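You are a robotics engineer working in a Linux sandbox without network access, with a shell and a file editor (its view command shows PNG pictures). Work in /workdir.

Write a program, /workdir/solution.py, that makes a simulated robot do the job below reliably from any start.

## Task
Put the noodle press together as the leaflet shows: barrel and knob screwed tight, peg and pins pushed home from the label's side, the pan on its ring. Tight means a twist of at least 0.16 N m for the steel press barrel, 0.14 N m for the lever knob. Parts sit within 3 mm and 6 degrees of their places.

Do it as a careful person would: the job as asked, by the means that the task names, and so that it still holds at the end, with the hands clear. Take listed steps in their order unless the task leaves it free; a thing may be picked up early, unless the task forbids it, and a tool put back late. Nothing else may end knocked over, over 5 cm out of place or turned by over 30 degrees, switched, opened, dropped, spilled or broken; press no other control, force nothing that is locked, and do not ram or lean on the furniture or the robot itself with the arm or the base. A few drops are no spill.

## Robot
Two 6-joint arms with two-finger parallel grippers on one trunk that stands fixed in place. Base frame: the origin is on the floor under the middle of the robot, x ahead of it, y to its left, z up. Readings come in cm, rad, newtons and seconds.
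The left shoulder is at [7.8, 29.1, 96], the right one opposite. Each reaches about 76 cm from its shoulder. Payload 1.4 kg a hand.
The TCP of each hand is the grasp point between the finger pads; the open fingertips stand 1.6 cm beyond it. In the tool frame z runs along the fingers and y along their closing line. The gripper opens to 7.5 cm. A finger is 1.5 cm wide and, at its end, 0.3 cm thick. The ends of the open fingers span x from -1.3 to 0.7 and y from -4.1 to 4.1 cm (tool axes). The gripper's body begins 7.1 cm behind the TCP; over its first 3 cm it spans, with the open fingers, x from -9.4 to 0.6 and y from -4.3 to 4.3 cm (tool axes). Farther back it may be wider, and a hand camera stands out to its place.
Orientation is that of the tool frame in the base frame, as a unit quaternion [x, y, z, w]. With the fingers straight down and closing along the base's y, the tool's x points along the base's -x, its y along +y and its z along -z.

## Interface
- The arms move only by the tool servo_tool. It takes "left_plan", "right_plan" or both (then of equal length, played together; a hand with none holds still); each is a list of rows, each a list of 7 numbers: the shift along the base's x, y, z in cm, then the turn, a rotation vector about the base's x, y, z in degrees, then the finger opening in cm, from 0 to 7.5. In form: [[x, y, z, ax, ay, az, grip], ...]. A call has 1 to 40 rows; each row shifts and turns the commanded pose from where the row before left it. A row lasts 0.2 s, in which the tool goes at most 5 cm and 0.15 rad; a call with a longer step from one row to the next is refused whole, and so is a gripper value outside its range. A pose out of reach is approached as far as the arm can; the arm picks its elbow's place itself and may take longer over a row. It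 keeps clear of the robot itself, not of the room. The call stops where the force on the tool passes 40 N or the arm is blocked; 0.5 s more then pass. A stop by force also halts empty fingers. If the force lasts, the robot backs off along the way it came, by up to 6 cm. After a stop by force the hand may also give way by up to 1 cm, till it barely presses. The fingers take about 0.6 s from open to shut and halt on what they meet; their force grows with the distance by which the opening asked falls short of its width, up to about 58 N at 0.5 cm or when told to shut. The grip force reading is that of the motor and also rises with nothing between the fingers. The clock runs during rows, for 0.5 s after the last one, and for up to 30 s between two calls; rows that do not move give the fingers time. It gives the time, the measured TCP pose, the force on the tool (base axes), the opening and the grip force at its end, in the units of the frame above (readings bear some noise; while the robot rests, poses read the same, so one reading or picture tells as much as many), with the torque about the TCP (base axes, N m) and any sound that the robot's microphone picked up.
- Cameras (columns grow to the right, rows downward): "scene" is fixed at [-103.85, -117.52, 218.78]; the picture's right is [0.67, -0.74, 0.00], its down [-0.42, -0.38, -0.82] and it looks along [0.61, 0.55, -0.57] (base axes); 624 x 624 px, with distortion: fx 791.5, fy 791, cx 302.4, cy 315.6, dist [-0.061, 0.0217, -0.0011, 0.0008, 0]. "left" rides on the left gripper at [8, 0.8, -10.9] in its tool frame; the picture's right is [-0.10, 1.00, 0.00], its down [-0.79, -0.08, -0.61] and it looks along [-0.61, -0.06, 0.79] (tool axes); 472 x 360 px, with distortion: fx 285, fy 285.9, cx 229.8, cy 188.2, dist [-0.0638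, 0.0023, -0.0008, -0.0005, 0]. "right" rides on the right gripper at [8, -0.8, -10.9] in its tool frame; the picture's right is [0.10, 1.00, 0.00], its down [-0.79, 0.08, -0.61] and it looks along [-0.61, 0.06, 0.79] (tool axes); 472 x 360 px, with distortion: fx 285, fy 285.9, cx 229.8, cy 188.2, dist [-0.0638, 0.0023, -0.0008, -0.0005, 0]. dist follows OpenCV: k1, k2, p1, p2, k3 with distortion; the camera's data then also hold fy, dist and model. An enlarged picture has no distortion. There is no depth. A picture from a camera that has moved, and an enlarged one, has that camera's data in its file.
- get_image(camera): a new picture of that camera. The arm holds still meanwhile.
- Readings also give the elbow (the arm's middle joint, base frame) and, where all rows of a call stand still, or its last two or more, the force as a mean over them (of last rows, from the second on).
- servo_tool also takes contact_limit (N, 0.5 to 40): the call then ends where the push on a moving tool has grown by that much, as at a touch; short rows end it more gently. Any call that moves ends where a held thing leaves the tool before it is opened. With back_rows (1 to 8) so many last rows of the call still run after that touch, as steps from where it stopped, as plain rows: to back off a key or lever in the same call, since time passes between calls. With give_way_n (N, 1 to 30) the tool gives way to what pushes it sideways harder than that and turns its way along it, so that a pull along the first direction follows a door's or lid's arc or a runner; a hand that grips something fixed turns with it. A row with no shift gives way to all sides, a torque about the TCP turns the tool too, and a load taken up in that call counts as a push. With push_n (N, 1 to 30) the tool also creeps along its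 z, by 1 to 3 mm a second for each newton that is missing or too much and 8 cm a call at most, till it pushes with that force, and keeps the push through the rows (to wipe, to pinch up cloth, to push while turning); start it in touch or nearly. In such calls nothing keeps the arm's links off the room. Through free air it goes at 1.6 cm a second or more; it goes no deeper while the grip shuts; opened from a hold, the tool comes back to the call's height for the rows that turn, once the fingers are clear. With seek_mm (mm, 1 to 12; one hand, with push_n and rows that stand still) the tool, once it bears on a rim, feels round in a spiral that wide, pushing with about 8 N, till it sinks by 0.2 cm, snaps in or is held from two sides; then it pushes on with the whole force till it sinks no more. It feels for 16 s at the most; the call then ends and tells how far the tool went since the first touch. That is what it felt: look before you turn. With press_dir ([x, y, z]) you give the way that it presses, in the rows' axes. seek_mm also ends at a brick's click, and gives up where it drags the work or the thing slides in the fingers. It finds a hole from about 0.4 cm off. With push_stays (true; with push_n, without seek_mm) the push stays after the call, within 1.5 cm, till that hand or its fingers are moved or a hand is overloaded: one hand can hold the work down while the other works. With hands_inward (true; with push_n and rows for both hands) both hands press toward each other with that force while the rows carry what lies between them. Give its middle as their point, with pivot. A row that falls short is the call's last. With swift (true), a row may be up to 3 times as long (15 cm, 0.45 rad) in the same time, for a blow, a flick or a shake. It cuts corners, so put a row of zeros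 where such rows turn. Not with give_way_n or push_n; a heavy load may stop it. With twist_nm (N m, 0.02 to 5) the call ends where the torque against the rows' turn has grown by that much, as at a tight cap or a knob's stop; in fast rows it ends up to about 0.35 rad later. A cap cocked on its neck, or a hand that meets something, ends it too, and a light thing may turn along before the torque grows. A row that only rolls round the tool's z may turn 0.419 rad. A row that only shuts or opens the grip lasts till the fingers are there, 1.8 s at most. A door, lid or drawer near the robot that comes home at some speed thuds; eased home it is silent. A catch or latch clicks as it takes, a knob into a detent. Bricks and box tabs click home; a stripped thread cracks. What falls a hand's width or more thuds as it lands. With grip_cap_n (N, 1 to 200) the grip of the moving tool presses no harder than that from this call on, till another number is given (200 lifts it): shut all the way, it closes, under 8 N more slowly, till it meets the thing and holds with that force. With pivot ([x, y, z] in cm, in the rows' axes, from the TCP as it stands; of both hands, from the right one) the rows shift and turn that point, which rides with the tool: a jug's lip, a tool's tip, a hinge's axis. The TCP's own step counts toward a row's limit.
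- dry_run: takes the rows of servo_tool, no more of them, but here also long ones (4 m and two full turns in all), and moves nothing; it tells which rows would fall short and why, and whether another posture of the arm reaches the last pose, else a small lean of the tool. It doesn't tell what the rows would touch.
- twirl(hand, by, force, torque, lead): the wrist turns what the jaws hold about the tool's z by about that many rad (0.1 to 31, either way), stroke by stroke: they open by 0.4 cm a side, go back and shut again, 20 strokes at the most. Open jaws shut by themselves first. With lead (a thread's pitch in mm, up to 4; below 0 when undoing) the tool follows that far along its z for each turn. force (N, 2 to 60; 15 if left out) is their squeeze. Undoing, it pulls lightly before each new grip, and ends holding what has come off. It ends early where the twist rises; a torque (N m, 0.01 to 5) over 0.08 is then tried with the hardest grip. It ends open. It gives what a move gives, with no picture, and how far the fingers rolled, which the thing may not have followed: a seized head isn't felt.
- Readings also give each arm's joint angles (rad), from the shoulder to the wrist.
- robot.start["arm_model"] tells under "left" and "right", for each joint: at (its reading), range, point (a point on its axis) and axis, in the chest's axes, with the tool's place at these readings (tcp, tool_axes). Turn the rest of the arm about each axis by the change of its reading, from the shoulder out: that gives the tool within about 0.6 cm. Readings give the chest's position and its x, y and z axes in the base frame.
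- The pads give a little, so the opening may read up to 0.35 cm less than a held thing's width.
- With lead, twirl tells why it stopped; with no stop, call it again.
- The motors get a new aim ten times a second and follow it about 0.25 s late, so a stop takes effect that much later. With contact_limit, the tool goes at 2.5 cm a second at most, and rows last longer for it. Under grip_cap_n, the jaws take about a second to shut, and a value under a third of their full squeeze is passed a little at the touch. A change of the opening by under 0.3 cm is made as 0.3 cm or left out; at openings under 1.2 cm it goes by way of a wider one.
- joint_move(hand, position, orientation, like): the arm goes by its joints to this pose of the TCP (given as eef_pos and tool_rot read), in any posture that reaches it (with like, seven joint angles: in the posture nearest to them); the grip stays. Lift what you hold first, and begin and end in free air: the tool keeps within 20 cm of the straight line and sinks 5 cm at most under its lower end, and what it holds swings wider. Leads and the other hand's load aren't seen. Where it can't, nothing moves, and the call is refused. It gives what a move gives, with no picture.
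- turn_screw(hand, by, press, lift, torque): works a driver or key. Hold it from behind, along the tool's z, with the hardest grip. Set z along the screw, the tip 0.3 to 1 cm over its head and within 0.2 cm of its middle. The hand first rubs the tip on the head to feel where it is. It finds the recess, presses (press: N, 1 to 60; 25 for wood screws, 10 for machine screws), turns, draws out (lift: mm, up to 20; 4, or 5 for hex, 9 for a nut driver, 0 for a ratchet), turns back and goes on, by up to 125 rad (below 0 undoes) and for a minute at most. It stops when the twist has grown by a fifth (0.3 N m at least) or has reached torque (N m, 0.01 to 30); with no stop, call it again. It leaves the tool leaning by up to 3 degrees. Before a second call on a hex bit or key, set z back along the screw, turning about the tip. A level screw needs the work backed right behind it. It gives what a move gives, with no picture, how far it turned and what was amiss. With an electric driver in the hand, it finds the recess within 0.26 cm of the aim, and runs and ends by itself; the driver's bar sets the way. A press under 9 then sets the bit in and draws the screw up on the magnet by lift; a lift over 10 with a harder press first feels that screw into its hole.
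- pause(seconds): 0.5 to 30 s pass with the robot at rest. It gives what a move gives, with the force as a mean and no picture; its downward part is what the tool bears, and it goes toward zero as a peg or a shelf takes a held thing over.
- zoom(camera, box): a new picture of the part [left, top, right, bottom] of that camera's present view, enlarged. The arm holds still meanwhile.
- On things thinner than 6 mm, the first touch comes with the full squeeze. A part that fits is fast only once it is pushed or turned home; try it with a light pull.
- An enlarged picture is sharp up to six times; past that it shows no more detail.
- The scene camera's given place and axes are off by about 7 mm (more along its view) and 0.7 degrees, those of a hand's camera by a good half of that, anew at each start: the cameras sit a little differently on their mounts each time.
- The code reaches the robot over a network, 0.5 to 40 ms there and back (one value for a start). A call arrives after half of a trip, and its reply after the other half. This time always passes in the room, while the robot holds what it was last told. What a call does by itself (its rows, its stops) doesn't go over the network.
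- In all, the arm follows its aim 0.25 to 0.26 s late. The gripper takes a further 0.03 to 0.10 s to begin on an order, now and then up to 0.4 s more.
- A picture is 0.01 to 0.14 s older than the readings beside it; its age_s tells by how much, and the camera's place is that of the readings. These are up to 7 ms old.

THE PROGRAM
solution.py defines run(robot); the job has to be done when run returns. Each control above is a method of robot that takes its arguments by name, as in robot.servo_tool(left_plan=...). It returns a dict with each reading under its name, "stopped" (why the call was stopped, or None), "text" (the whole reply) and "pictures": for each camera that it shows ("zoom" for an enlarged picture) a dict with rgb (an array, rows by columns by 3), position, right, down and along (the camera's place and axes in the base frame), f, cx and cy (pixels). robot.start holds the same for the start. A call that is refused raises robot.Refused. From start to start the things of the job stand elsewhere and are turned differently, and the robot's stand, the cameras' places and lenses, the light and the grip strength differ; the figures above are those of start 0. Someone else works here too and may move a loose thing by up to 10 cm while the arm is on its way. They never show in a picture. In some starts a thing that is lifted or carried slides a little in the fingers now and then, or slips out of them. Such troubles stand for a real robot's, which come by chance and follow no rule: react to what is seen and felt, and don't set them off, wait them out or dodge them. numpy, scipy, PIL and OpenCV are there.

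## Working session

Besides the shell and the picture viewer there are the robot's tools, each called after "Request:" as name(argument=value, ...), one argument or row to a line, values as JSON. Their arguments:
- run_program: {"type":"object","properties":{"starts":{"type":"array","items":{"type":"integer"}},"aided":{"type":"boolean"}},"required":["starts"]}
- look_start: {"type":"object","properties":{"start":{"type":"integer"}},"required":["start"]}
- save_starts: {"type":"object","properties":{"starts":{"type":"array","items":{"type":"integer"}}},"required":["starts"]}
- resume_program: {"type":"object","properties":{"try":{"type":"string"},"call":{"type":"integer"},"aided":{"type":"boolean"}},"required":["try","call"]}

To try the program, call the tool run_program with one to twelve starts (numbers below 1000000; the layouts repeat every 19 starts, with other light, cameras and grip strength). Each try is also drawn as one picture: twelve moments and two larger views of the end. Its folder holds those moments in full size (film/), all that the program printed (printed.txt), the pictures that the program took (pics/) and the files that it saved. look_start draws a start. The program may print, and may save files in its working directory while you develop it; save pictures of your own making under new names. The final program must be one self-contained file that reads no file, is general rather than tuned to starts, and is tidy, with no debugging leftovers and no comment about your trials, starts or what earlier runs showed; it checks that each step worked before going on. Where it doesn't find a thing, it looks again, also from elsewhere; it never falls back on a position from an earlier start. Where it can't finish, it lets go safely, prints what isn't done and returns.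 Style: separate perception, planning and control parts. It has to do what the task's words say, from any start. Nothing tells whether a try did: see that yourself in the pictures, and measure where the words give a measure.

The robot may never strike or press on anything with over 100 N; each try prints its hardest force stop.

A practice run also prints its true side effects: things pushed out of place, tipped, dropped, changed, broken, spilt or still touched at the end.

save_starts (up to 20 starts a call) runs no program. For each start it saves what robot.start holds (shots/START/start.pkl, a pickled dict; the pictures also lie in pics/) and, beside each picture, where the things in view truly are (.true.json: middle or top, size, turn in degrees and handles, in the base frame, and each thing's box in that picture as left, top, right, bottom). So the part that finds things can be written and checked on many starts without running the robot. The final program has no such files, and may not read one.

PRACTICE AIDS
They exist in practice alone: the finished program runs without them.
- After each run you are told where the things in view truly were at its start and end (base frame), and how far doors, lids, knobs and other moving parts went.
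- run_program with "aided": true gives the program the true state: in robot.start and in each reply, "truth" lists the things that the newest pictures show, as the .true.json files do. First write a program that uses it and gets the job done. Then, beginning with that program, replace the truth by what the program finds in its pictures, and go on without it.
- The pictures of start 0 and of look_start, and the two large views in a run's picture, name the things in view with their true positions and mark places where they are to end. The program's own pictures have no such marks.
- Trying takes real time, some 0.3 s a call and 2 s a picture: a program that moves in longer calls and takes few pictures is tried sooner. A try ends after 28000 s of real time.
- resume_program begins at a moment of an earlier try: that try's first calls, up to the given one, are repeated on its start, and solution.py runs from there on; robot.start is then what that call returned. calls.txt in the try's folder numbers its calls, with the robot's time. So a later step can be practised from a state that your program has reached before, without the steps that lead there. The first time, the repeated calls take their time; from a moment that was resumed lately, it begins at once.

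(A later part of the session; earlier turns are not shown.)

```bash
cd /workdir && cut -c1-200 runs/024_start12/log.txt
```

```text
[387] resumed /workdir/runs/023_start12/ck_peg_loose.pkl
[388] TRUTH stand [42.0, 23.8, 83.9] -160.0 0 peg [ -9.47 -11.46  11.67] yaw -0 tilt 30
[388] backer [[ 0.54 -0.64  0.54]
 [-0.71  0.    0.71]
 [-0.45 -0.77 -0.45]] pusher [[ 0.04  1.    0.07]
 [ 0.87 -0.   -0.5 ]
 [-0.5   0.08 -0.86]]
[394] drive 0.0 0.0 at [-0.28 -8.11 -0.16] [-0.85  0.6   0.51] F [-5.27  1.12 -2.03] back [-0.15  0.06  0.47] F [12.21  4.5   2.53]
[395] drive 2.0 0.19 at [-0.22 -7.98 -0.07] [-0.59  0.36  0.31] F [-1.45 -0.26 -4.61] back [-0.04 -0.42  0.38] F [-1.33  1.92  2.26]
[396] drive 4.0 -1.08 at [-0.17 -7.86 -0.05] [-0.4   0.21  0.37] F [-1.54 -5.13 -4.64] back [ 0.07 -0.18  0.29] F [-6.34 -1.57 -1.95]
[397] TRUTH stand [42.0, 23.8, 83.9] -160.0 0 peg [ -9.47 -11.46  11.77] yaw -0 tilt 30
[398] drive 6.0 -1.61 at [-0.08 -7.52  0.11] [-0.1   0.16  0.22] F [-1.69 -6.24 -4.7 ] back [ 0.38 -0.24 -0.17] F [-5.82 -1.35 -2.54]
[399] drive 6.0 -2.33 at [-0.09 -7.06  0.09] [0.   0.24 0.05] F [ 4.39 -6.64  0.35] back [ 0.15 -0.22  0.08] F [-7.46 -1.61 -2.34]
[400] drive 6.0 -3.0 at [-0.09 -6.62  0.09] [0.34 0.06 0.08] F [ 4.96 -6.77  0.41] back [ 0.42 -0.03 -0.43] F [ 1.73  0.13 -1.68]
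[401] TRUTH stand [42.0, 23.8, 83.9] -160.0 0 peg [ -9.43 -10.2   11.77] yaw -0 tilt 30
[402] drive 6.0 -3.1 at [-0.11 -6.14  0.12] [ 0.75 -0.16  0.57] F [-0.65 -6.71  2.05] back [-0.28 -0.06  0.89] F [ 2.81  1.13 -1.63]
[403] drive 6.0 -3.28 at [-0.07 -5.57  0.12] [0.43 0.2  0.04] F [-1.42 -6.77  2.22] back [-0.06 -0.34  0.51] F [-9.52 -1.3  -2.28]
[404] drive 6.0 -4.0 at [-0.08 -5.04  0.15] [0.44 0.12 0.29] F [ 3.86 -6.99 -0.28] back [ 0.04  0.05 -0.02] F [ 1.39  0.26 -1.1 ]
[405] TRUTH stand [42.0, 23.8, 83.9] -160.0 0 peg [-9.49 -8.58 11.77] yaw -0 tilt 30
[406] drive 6.0 -3.84 at [-0.13 -4.57  0.13] [0.41 0.14 0.46] F [ 4.61 -7.17  0.12] back [-0.14  0.02  0.56] F [-3.88 -1.01 -1.47]
[407] drive 6.0 -3.79 at [-0.09 -4.08  0.12] [-0.01  0.32 -0.15] F [ 4.56 -7.36  0.01] back [-0.05 -0.33  0.52] F [-9.95 -0.85 -2.09]
[408] drive 6.0 -4.0 at [-0.08 -3.49  0.12] [0.6  0.01 0.17] F [ 4.73 -7.3   0.5 ] back [ 0.09  0.12 -0.08] F [-0.2  -0.51 -1.31]
[409] TRUTH stand [42.0, 23.8, 83.9] -160.0 0 peg [-9.48 -7.09 11.77] yaw -0 tilt 30
[410] drive 6.0 -3.64 at [-0.09 -3.15  0.14] [0.56 0.04 0.2 ] F [ 4.41 -7.83  0.29] back [-0.   -0.31  0.21] F [-6.54  0.75 -1.77]
[411] drive 6.0 -4.0 at [-0.07 -2.81  0.11] [0.44 0.04 0.22] F [ 4.6  -7.66  0.73] back [-0.11  0.03  0.44] F [-9.24 -3.3  -2.46]
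[412] drive 6.0 -3.9 at [-0.09 -2.48  0.11] [0.45 0.06 0.18] F [ 4.26 -7.95  0.81] back [ 0.39 -0.31 -0.22] F [-10.75  -2.41  -3.52]
[413] TRUTH stand [42.0, 23.8, 83.9] -160.0 0 peg [-9.42 -6.05 11.77] yaw -0 tilt 30
[414] drive 6.0 -4.0 at [-0.08 -2.08  0.13] [0.42 0.13 0.07] F [ 4.46 -8.   -0.  ] back [ 0.05  0.02 -0.05] F [-9.8  -3.13 -2.63]
[415] drive 6.0 -3.95 at [-0.07 -1.57  0.12] [ 0.43  0.13 -0.14] F [ 4.7  -7.79  0.01] back [0.04 0.01 0.16] F [ 3.48  1.05 -2.25]
[416] drive 6.0 -3.92 at [-0.08 -1.09  0.12] [0.25 0.16 0.07] F [ 4.12 -8.09 -0.46] back [-0.23  0.01  0.56] F [-9.25 -2.84 -2.18]
[417] TRUTH stand [42.0, 23.8, 83.9] -160.0 0 peg [-9.48 -4.75 11.77] yaw -0 tilt 30
[418] drive 6.0 -3.89 at [-0.11 -0.93  0.06] [-0.17  0.19  0.26] F [ 4.62 -9.56  0.37] back [ 0.59 -0.25 -0.74] F [-6.1  -0.17 -2.59]
[419] drive 8.0 -4.0 at [-0.09 -0.35  0.11] [0.11 0.09 0.16] F [ 3.37 -9.25 -0.69] back [-0.21 -0.17  0.65] F [ 2.37  2.41 -2.18]
[420] drive 8.0 -4.0 at [-0.07  0.15  0.1 ] [0.02 0.23 0.07] F [  3.78 -10.02  -0.28] back [-0.11 -0.12  0.5 ] F [-9.42 -1.98 -2.55]
[421] TRUTH stand [42.0, 23.7, 83.9] -161.0 0 peg [-9.44 -3.84 11.77] yaw 1 tilt 30
[422] drive 8.0 -4.0 at [-0.07  0.15  0.09] [0.01 0.22 0.07] F [ 3.53 -9.26  0.14] back [-0.05 -0.16  0.5 ] F [-5.87 -0.57  1.64]
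[423] drive 10.0 -4.0 at [-0.07  0.3   0.1 ] [ 0.08  0.2  -0.06] F [  4.8  -10.73   0.26] back [-0.02 -0.19  0.54] F [10.    5.99  1.91]
[424] drive 12.0 -4.0 at [-0.03  0.31  0.13] [ 0.21  0.2  -0.11] F [ 0.06 -9.53  1.61] back [ 0.03 -0.3   0.54] F [-3.29  3.53  2.21]
[425] TRUTH stand [42.0, 23.7, 83.9] -161.0 0 peg [-9.41 -3.75 11.77] yaw 1 tilt 30
[426] drive 14.0 -4.0 at [-0.02  0.37  0.15] [ 0.27  0.24 -0.24] F [ -0.05 -10.72   2.63] back [ 0.07 -0.39  0.58] F [-6.39  4.47  1.99]
[427] drive 16.0 -4.0 at [-0.    0.42  0.2 ] [ 0.41  0.23 -0.29] F [ -0.26 -12.67   2.5 ] back [ 0.12 -0.48  0.58] F [-2.69  7.01  2.35]
[431] TRUTH stand [42.0, 23.7, 83.9] -161.0 0 peg [-9.41 -3.75 11.77] yaw 1 tilt 30
```

```bash
cd /workdir && wc -l src/* dev/*.py
```

```text
   293 src/a_geometry.py
   127 src/b_kinematics.py
   402 src/c1_vision.py
   229 src/c2_finder.py
    79 src/d_room.py
   592 src/e_plan.py
   211 src/f_control.py
   495 src/g_job.py
    23 dev/base.py
    23 dev/base2.py
     5 dev/build.py
    16 dev/exp1.py
    32 dev/exp2.py
    31 dev/exp3.py
    36 dev/exp_k.py
    19 dev/exp_settle.py
    14 dev/exp_survey.py
    13 dev/exp_trunk.py
    32 dev/fake.py
    87 dev/geo.py
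    93 dev/hooks.py
    44 dev/kin.py
    16 dev/lib.py
    18 dev/models0.py
    13 dev/off.py
    77 dev/shapefit.py
    10 dev/sub.py
    15 dev/truth.py
  3045 total
```

```bash
cd /workdir && cat src/a_geometry.py src/b_kinematics.py
```

```text
"""Assemble the noodle press with two soft arms.

Parts of this file: geometry and part models, kinematics, perception, planning, control, the job.
Lengths are in cm, angles in rad, poses are 4 x 4 matrices in the base frame.
"""
import itertools

import cv2
import numpy as np
from scipy.spatial import ConvexHull, cKDTree
from scipy.spatial.transform import Rotation

# ======================================================================================
# Geometry
# ======================================================================================

BENCH = 74.0
X, Y, Z = np.eye(3)
DEG = np.pi / 180


def frame(rotation=None, origin=None):
    pose = np.eye(4)
    if rotation is not None:
        pose[:3, :3] = rotation
    if origin is not None:
        pose[:3, 3] = origin
    return pose


def shift(x, y, z):
    return frame(origin=(x, y, z))


def turn(axis, angle):
    return frame(cv2.Rodrigues(np.asarray(axis, float) * angle)[0])


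def turns(axis, count):
    return np.array([turn(axis, 2 * np.pi * i / count) for i in range(count)])


def twist(v):
    """Pose from a shift and a rotation vector."""
    return frame(cv2.Rodrigues(np.array(v[3:], float))[0], v[:3])


def untwist(pose):
    return np.r_[pose[:3, 3], Rotation.from_matrix(pose[:3, :3]).as_rotvec()]


def inv(pose):
    return frame(pose[:3, :3].T, -pose[:3, :3].T @ pose[:3, 3])


def apply(pose, points):
    return np.asarray(points) @ pose[:3, :3].T + pose[:3, 3]


def moved(poses, vectors):
    """Poses shifted along the outer axes."""
    poses = poses.copy()
    poses[..., :3, 3] += vectors
    return poses


def on_bench(x, y, yaw):
    return shift(x, y, BENCH) @ turn(Z, yaw)


def yaw_of(pose):
    return np.arctan2(pose[1, 0], pose[0, 0])


def wrap(angle, period=2 * np.pi):
    return (angle + period / 2) % period - period / 2


def blend(a, b, t):
    """The pose a share t of the way from a to b."""
    return a @ twist(t * untwist(inv(a) @ b))


def norm(v):
    return np.linalg.norm(v, axis=-1)


def unit(v):
    return v / norm(v)[..., None]


class Shape:
    """A thing as the edges that a camera can see and the convex solids that it fills."""

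    STEP = 0.08

    def __init__(self):
        self.points, self.tangents = np.zeros((0, 3)), np.zeros((0, 3))
        self.cones, self.hulls, self.planes = [], [], []
        self.skin = np.zeros((0, 3))
        self.middle, self.radius = np.zeros(3), 0.0

    def _sample(self, a, b):
        length = norm(b - a)
        n = max(1, int(length / self.STEP) - 1)
        return a + np.outer((np.arange(n) + 1) / (n + 1), b - a), np.tile((b - a) / length, (n, 1))

    def _add(self, points, tangents):
        self.points = np.vstack([self.points, points])
        self.tangents = np.vstack([self.tangents, tangents])
        return self

    def line(self, *corners):
        for a, b in zip(corners, corners[1:]):
            self._add(*self._sample(np.array(a, float), np.array(b, float)))
        return self

    def loop(self, corners):
        return self.line(*corners, corners[0])

    def ring(self, centre, radius, axis=2):
        a = np.linspace(0, 2 * np.pi, int(2 * np.pi * radius / self.STEP), endpoint=False)[:, None]
        u, v = np.eye(3)[(axis + 1) % 3], np.eye(3)[(axis + 2) % 3]
        return self._add(centre + radius * (np.cos(a) * u + np.sin(a) * v), np.cos(a) * v - np.sin(a) * u)

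    def solid(self, corners):
        corners = np.array(corners, float)
        hull = ConvexHull(corners)
        self.hulls.append(corners[hull.vertices])
        self.planes.append(np.unique(np.round(hull.equations, 4), axis=0))
        skin = [self.skin, self.hulls[-1]]
        for a, b in corners[hull.simplices[:, :2]]:
            skin.append(np.linspace(a, b, 2 + int(norm(b - a) / 1.2)))
        skin = np.vstack(skin)
        self.skin = skin[np.sort(np.unique(np.floor(skin / 0.9 + 0.5), axis=0, return_index=True)[1])]
        every = np.vstack(self.hulls)
        self.middle = (every.min(0) + every.max(0)) / 2
        self.radius = norm(every - self.middle).max()
        return self

    def prism(self, outline, low, high, axis=2, solid=True, edges=True):
        a, b = (np.insert(np.array(outline, float), axis, h, 1) for h in (low, high))
        if edges:
            self.loop(a).loop(b)
            for pair in zip(a, b):
                self.line(*pair)
        return self.solid(np.vstack([a, b])) if solid else self

    def box(self, x0, x1, y0, y1, z0, z1, **options):
        return self.prism(oblong(x0, x1, y0, y1), z0, z1, **options)

    def lathe(self, profile, rings, axis=2, at=(0, 0, 0)):
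        """A round solid from (radius, height) pairs; rings names the pairs that show as edges."""
        at, e = np.array(at, float), np.eye(3)
        a = np.arange(12)[:, None] * np.pi / 6
        circle = np.cos(a) * e[(axis + 1) % 3] + np.sin(a) * e[(axis + 2) % 3]
        self.cones += [(at, e[axis], *p, *q) for p, q in zip(profile, profile[1:])]
        for i in rings:
            self.ring(at + e[axis] * profile[i][1], profile[i][0], axis)
        return self.solid(np.vstack([at + e[axis] * h + r * circle for r, h in profile]))

    def edges(self, eye):
        """Points and tangents of the sharp edges and of the outlines as seen from the eye."""
        found = [(self.points, self.tangents)]
        for at, axis, r0, h0, r1, h1 in self.cones:
            height = (eye - at) @ axis
            out = eye - at - height * axis
            c = (r0 + (r1 - r0) / (h1 - h0) * (height - h0)) / max(norm(out), 1e-6)
            if abs(c) < 0.98:
                out = out / norm(out)
                side = np.sqrt(1 - c * c) * np.cross(axis, out)
                for u in (c * out + side, c * out - side):
                    found.append(self._sample(at + axis * h0 + r0 * u, at + axis * h1 + r1 * u))
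        return np.vstack([f[0] for f in found]), np.vstack([f[1] for f in found])

    def hides(self, eye, points, grow):
        """Which points lie behind the solids (grown by a margin) as seen from the eye."""
        hidden = np.zeros(len(points), bool)
        for planes in self.planes:
            a = points @ planes[:, :3].T + planes[:, 3] - grow
            b = eye @ planes[:, :3].T + planes[:, 3] - grow
            t = a / np.where(a == b, 1e-9, a - b)
            enters, leaves = np.where(a > 0, t, 0).max(1), np.where(b > 0, t, 1).min(1)
            hidden |= ~((a > 0) & (b > 0)).any(1) & (enters < leaves)
        return hidden

    def distance(self, points):
        """Signed distance to the solids; off a corner it comes out somewhat short."""
        return np.min([(points @ p[:, :3].T + p[:, 3]).max(-1) for p in self.planes], axis=0)


def oblong(x0, x1, y0, y1):
    return [(x0, y0), (x1, y0), (x1, y1), (x0, y1)]


def hexagon(across, x=0.0):
    a = np.arange(6) * np.pi / 3
    return across / np.sqrt(3) * np.c_[np.cos(a), np.sin(a)] + (x, 0)


def at_height(outline, z):
    return np.insert(np.array(outline, float), 2, z, 1)


# ======================================================================================
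# Part models. Standing things have their origin under their middle; the peg and the pins
# lie along their y axis, tip ahead. The stand's post is at -x and its label at -y.
# ======================================================================================

def stand_shape():
    s = Shape().box(-15, 15, -7.5, 7.5, 0, 1.4).box(-14, 14, -4, 4, 7.15, 11.4)
    s.box(-11.5, -7.95, -0.9, 0.9, 11.4, 18.4).box(-11.5, -10.86, -0.9, 0.9, 18.4, 19.85)
    s.loop(at_height(hexagon(5.15, 4), 11.4))
    s.loop([(-5.45, -4, 7.7), (1.6, -4, 7.7), (1.6, -4, 10.55), (-5.45, -4, 10.55)])
    for side in (1, -1):
        s.prism([(-6.15, 1.4), (6.15, 1.4), (4.05, 7.15), (-4.05, 7.15)], side * 10.38, side * 12.9, axis=0)
        s.loop(at_height(oblong(-11.53, -7.47, side * 0.97, side * 2.63), 11.4))
        s.ring((-9.5, side * 4, 9.9), 0.43, axis=1)
    return s


def upright_shape():
    s = Shape().box(-2, 2, -0.8, 0.8, 0.15, 15).box(-1.2, 1.2, -0.8, 0.8, 15, 16.85)
    for y, z in itertools.product((-0.8, 0.8), (1.5, 11.3)):
        s.ring((0, y, z), 0.43, axis=1)
    return s


def plunger_shape():
    s = Shape().lathe([(1.75, 0.1), (1.75, 7.5)], [0, 1])
    for side in (1, -1):
        s.box(-1.3, 1.3, side * 0.95, side * 1.75, 6.9, 10.1).ring((0, side * 1.75, 8.8), 0.43, axis=1)
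    return s


def lever_shape():
    thick = [(10.5, 0), (-13.42, 0), (-14.05, 0.63), (-14.05, 1.97), (-13.42, 2.6), (2.75, 2.6), (10.5, 1.6)]
    s = Shape().prism(thick[1:] + [(14.05, 1.6), (14.05, 0)], -0.9, 0.9, axis=1, solid=False)
    s.prism(thick, -0.9, 0.9, axis=1, edges=False).box(10.5, 14.05, -0.9, 0.9, 0, 1.6, edges=False)
    s.lathe([(0.3, 1.6), (0.3, 2.55)], [1], at=(12.45, 0, 0))
    arc = np.linspace(-np.pi / 2, np.pi / 2, 6)
    for y in (-0.9, 0.9):
        s.ring((-12.75, y, 1.3), 0.43, axis=1)
        s.loop([(0.77 + k * (0.3 + 0.43 * np.cos(a)), y, 1.3 + k * 0.43 * np.sin(a)) for k in (1, -1) for a in arc])
    return s


def head_shape():
    s = Shape().box(-2.1, 2.1, -3.8, 3.8, 0, 1.8)
    for side, z in itertools.product((1, -1), (0, 1.8)):
        s.loop(at_height(oblong(-1.35, 1.35, side * 0.85, side * 2.76), z))
    return s


def pin_shape(length, head):
    """Origin at the underside of the head."""
    tip = length - head
    s = Shape().lathe([(0.8, -head), (0.8, 0)], [0, 1], axis=1)
    return s.lathe([(0.4, 0), (0.4, tip - 0.55), (0.13, tip)], [2], axis=1)


def knob_shape():
    s = Shape().lathe([(0.9, 0), (0.9, 1.3)], [0])
    return s.lathe([(1.2, 1.4), (1.6, 1.77), (1.6, 3.0), (1.2, 3.35), (0.3, 3.5)], [1, 2])


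def gripper_shape(width):
    """What the hand's own camera sees of the gripper, in the tool frame."""
    s = Shape().box(-9.4, 0.8, -5, 5, -8.5, -5.5, edges=False)
    levels = [(-0.9, 0.0, 0.35, 1.65), (-3.6, 0.0, 1.3, -1.0), (-9.4, 0.1, 3.2, -4.5), (-9.4, 0.1, 3.2, -6.6)]
    for side, part in itertools.product((1, -1), (levels[:2], levels[1:])):
        s.solid([(x, side * (width / 2 + y), z) for back, *ys, z in part for x in (back, 0.8) for y in ys])
    return s


SHAPES = {
    "stand": stand_shape(),
    "die": Shape().prism(hexagon(4.8), 0.1, 1.65).lathe([(2.06, 1.7), (2.06, 2.5)], [0, 1]).ring((0, 0, 2.5), 1.77),
    "barrel": (Shape().lathe([(2.52, 0), (2.52, 0.8)], [0, 1]).lathe([(2.29, 0.9), (2.29, 5)], [1])
               .ring((0, 0, 5), 1.77)),
    "plunger": plunger_shape(),
    "upright": upright_shape(),
    "peg": pin_shape(10.2, 1.65),
    "lever": lever_shape(),
    "pin": pin_shape(7.4, 1.8),
    "head": head_shape(),
    "knob": knob_shape(),
    "pan": Shape().lathe([(4.3, 0), (4.9, 1.2), (5.2, 4)], [0, 2]).box(-0.7, 0.7, -12.2, -5.2, 2.6, 4),
    "rest": Shape().box(-7, 7, -2.2, 2.2, 0, 2),
    "block": Shape().box(-4, 4, -6, 6, 0, 2.6),
    "leaflet": (Shape().prism([(-9.65, 0), (9.65, 0), (3.75, 26.5)], -21, 21, axis=0, edges=False)
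                .loop([(-21, -9.65, 0), (21, -9.65, 0), (21, 3.75, 26.5), (-21, 3.75, 26.5)])),
}


# ======================================================================================
# Kinematics
# ======================================================================================

HANDS = ("left", "right")
SIDE = {"left": 1.0, "right": -1.0}
JOINT_LOW = np.array([-2.583, -1.536, 0.035, -1.536, 0.035, -2.059])
JOINT_HIGH = np.array([3.019, 2.059, 3.054, 1.536, 3.107, 2.059])
SHOULDER, UPPER_ARM, FOREARM, ELBOW_OFFSET, WRIST_LINK = 2.0, 26.4, 24.5, 6.0, 7.4
TOOL_AHEAD, TOOL_ASIDE = 16.63, 4.4


def arm_base(hand):
    return np.array([6.0, 30.0 * SIDE[hand], 96.0])


def linkage(hand, q):
    """Tool poses and the points of the arm (shoulder, elbow, wrist hinge, wrist) for joint angles."""
    q, side = np.asarray(q, float), SIDE[hand]
    swing = -side * q[..., 0]
    out = np.stack([np.cos(swing), np.sin(swing), 0 * swing], -1)
    across = np.stack([-np.sin(swing), np.cos(swing), 0 * swing], -1)
    pitch = np.cumsum(q[..., 1:4], -1)[..., None]
    ahead = out[..., None, :] * np.sin(pitch) + Z * np.cos(pitch)
    below = out[..., None, :] * np.cos(pitch) - Z * np.sin(pitch)
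    shoulder = arm_base(hand) + SHOULDER * out
    elbow = shoulder + UPPER_ARM * ahead[..., 0, :]
    hinge = elbow + FOREARM * ahead[..., 1, :] - ELBOW_OFFSET * below[..., 1, :]
    wrist = hinge + WRIST_LINK * ahead[..., 2, :]
    sway, roll = q[..., 4:5], -side * q[..., 5:6]
    z = ahead[..., 2, :] * np.sin(sway) - side * across * np.cos(sway)
    x0 = below[..., 2, :]
    y0 = across * np.sin(sway) + side * ahead[..., 2, :] * np.cos(sway)
    x, y = x0 * np.cos(roll) + y0 * np.sin(roll), y0 * np.cos(roll) - x0 * np.sin(roll)
    tool = np.zeros(q.shape[:-1] + (4, 4))
    tool[..., :3, :] = np.stack([x, y, z, wrist + TOOL_AHEAD * z + TOOL_ASIDE * x], -1)
    tool[..., 3, 3] = 1
    return tool, dict(shoulder=shoulder, elbow=elbow, hinge=hinge, wrist=wrist,
                      across=across, sway_axis=x0, elbow_back=-below[..., 1, :])


def forward(hand, q):
    return linkage(hand, q)[0]


def inverse(hand, tool):
    """Joint angles for tool poses; NaN where a pose is out of reach."""
    side = SIDE[hand]
    x, z, p = tool[..., :3, 0], tool[..., :3, 2], tool[..., :3, 3]
    wrist = p - TOOL_AHEAD * z - TOOL_ASIDE * x - arm_base(hand)
    swing = np.arctan2(wrist[..., 1], wrist[..., 0])
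    c, s = np.cos(swing), np.sin(swing)
    pitch = (np.arctan2(z[..., 0] * c + z[..., 1] * s, z[..., 2]) + 0.5) % (2 * np.pi) - 0.5
    sway = np.arccos(np.clip(side * (z[..., 0] * s - z[..., 1] * c), -1, 1))
    out = np.hypot(wrist[..., 0], wrist[..., 1]) - SHOULDER - WRIST_LINK * np.sin(pitch)
    up = wrist[..., 2] - WRIST_LINK * np.cos(pitch)
    lower = np.hypot(FOREARM, ELBOW_OFFSET)
    k = (out ** 2 + up ** 2 - UPPER_ARM ** 2 - lower ** 2) / (2 * UPPER_ARM * lower)
    bend = np.arccos(np.where(np.abs(k) < 1, k, np.nan))
    lift = np.arctan2(out, up) - np.arctan2(lower * np.sin(bend), UPPER_ARM + lower * np.cos(bend))
    elbow = bend + np.arctan2(ELBOW_OFFSET, FOREARM)
    x0 = np.stack([np.cos(pitch) * c, np.cos(pitch) * s, -np.sin(pitch)], -1)
    roll = -side * np.arctan2((np.cross(x0, x) * z).sum(-1), (x0 * x).sum(-1))
    return np.stack([-side * swing, lift, elbow, pitch - lift - elbow, sway, roll], -1)


def jacobian(hand, q, point=np.zeros(3)):
    """How a point on the tool shifts (cm) and the tool turns for each joint, in base axes."""
    tools = forward(hand, q + 1e-6 * np.eye(7, 6, -1))
    places, spins = tools[:, :3] @ np.r_[point, 1], tools[1:, :3, :3] @ tools[0, :3, :3].T
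    return np.vstack([(places[1:] - places[0]).T, spins[:, 2, 1], spins[:, 0, 2], spins[:, 1, 0]]) * 1e6


def pose_error(tool, target, point=np.zeros(3)):
    """The shift of a point on the tool and the turn that lead to the target, in base axes."""
    spin = Rotation.from_matrix(target[:3, :3] @ tool[:3, :3].T).as_rotvec()
    return np.r_[apply(target, point) - apply(tool, point), spin]


def joint_room(q):
    """How far joint angles are from their ends, a stretched elbow and a folded wrist."""
    low, high = np.maximum(JOINT_LOW, [-9, -9, 0.5, -9, 0.3, -9]), np.minimum(JOINT_HIGH, [9, 9, 9, 9, 2.84, 9])
    return np.nan_to_num(np.minimum(q - low, high - q), nan=-1.0).min(-1)


def joint_sag(hand, q):
    """How far the links bend beyond the motors' readings under the arm's own weight."""
    tool, at = linkage(hand, q)
    weights = [(12.0, (at["shoulder"] + at["elbow"]) / 2), (10.0, (at["elbow"] + at["hinge"]) / 2),
               (9.0, at["wrist"]), (7.0, tool[..., :3, :] @ np.array([-4, 0, -9, 1.0]))]
    joints = [(at["shoulder"], at["across"], 0.04), (at["elbow"], at["across"], 0.08), (at["hinge"], at["across"], 0.2),
              (at["wrist"], -SIDE[hand] * at["sway_axis"], 0.7)]
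    sag = np.zeros(np.shape(q))
    for j, (point, axis, give) in enumerate(joints):
        lever = sum(w * (c - point) for w, c in weights[j:]) / 100
        sag[..., j + 1] = give * DEG * (lever[..., 0] * axis[..., 1] - lever[..., 1] * axis[..., 0])
    return sag


FINGER_BALLS = np.array([(x, r, z, r) for z, r, xs in [
    (1.42, 0.18, (-0.7, 0, 0.57)), (0.75, 0.27, (-1.35, -0.45, 0.48)), (0.0, 0.4, (-1.95, -0.8, 0.35)),
    (-1.0, 0.6, (-2.7, -1.3, 0.15)), (-2.2, 0.83, (-3.6, -1.9, -0.1)), (-3.5, 1.15, (-4.5, -2.5, -0.4)),
    (-5.2, 1.45, (-8.0, -5.5, -3.0, -0.7))] for x in xs])
HAND_BALLS = np.array(
    [(x, y, -7.0, 1.5) for x in (-8.0, -4.4, -0.8) for y in (-3.8, -1.3, 1.3, 3.8)]
    + [(-4.4, 0, z, 3.1) for z in (-10, -13.5, -17)] + [(-8.2, 0, -9.5, 2.0)]
    + [(x, 0, -11.6, 1.0) for x in (0.5, 3, 5.5)] + [(8.7, 0, -11.6, 2.2)])


def hand_balls(width):
    """Balls (x, y, z, radius) that cover the gripper and its camera, in the tool frame."""
    finger = FINGER_BALLS + (0, width / 2, 0, 0)
    return np.vstack([finger, finger * (1, -1, 1, 1), HAND_BALLS])


def arm_balls(hand, q, riding):
    """Centres and radii of balls that cover the arm, after those that ride on the tool."""
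    tool, at = linkage(hand, q)
    crank = at["elbow"] + ELBOW_OFFSET * at["elbow_back"]
    links = [(at["wrist"] - d * at["sway_axis"], 3.7) for d in (5.5, 8.5)] + [(at["hinge"], 4.8)]
    links += [(crank + t * (at["hinge"] - crank), 3.9) for t in (0.8, 0.6, 0.4, 0.2)] + [(crank, 5.0), (at["elbow"], 5.5)]
    links += [(at["shoulder"] + t * (at["elbow"] - at["shoulder"]), 4.5) for t in (0.75, 0.5, 0.25, 0.0)]
    carried = riding[:, :3] @ np.swapaxes(tool[..., :3, :3], -1, -2) + tool[..., None, :3, 3]
    return (np.concatenate([carried, np.stack([c for c, _ in links], -2)], -2),
            np.r_[riding[:, 3], [r for _, r in links]])
```

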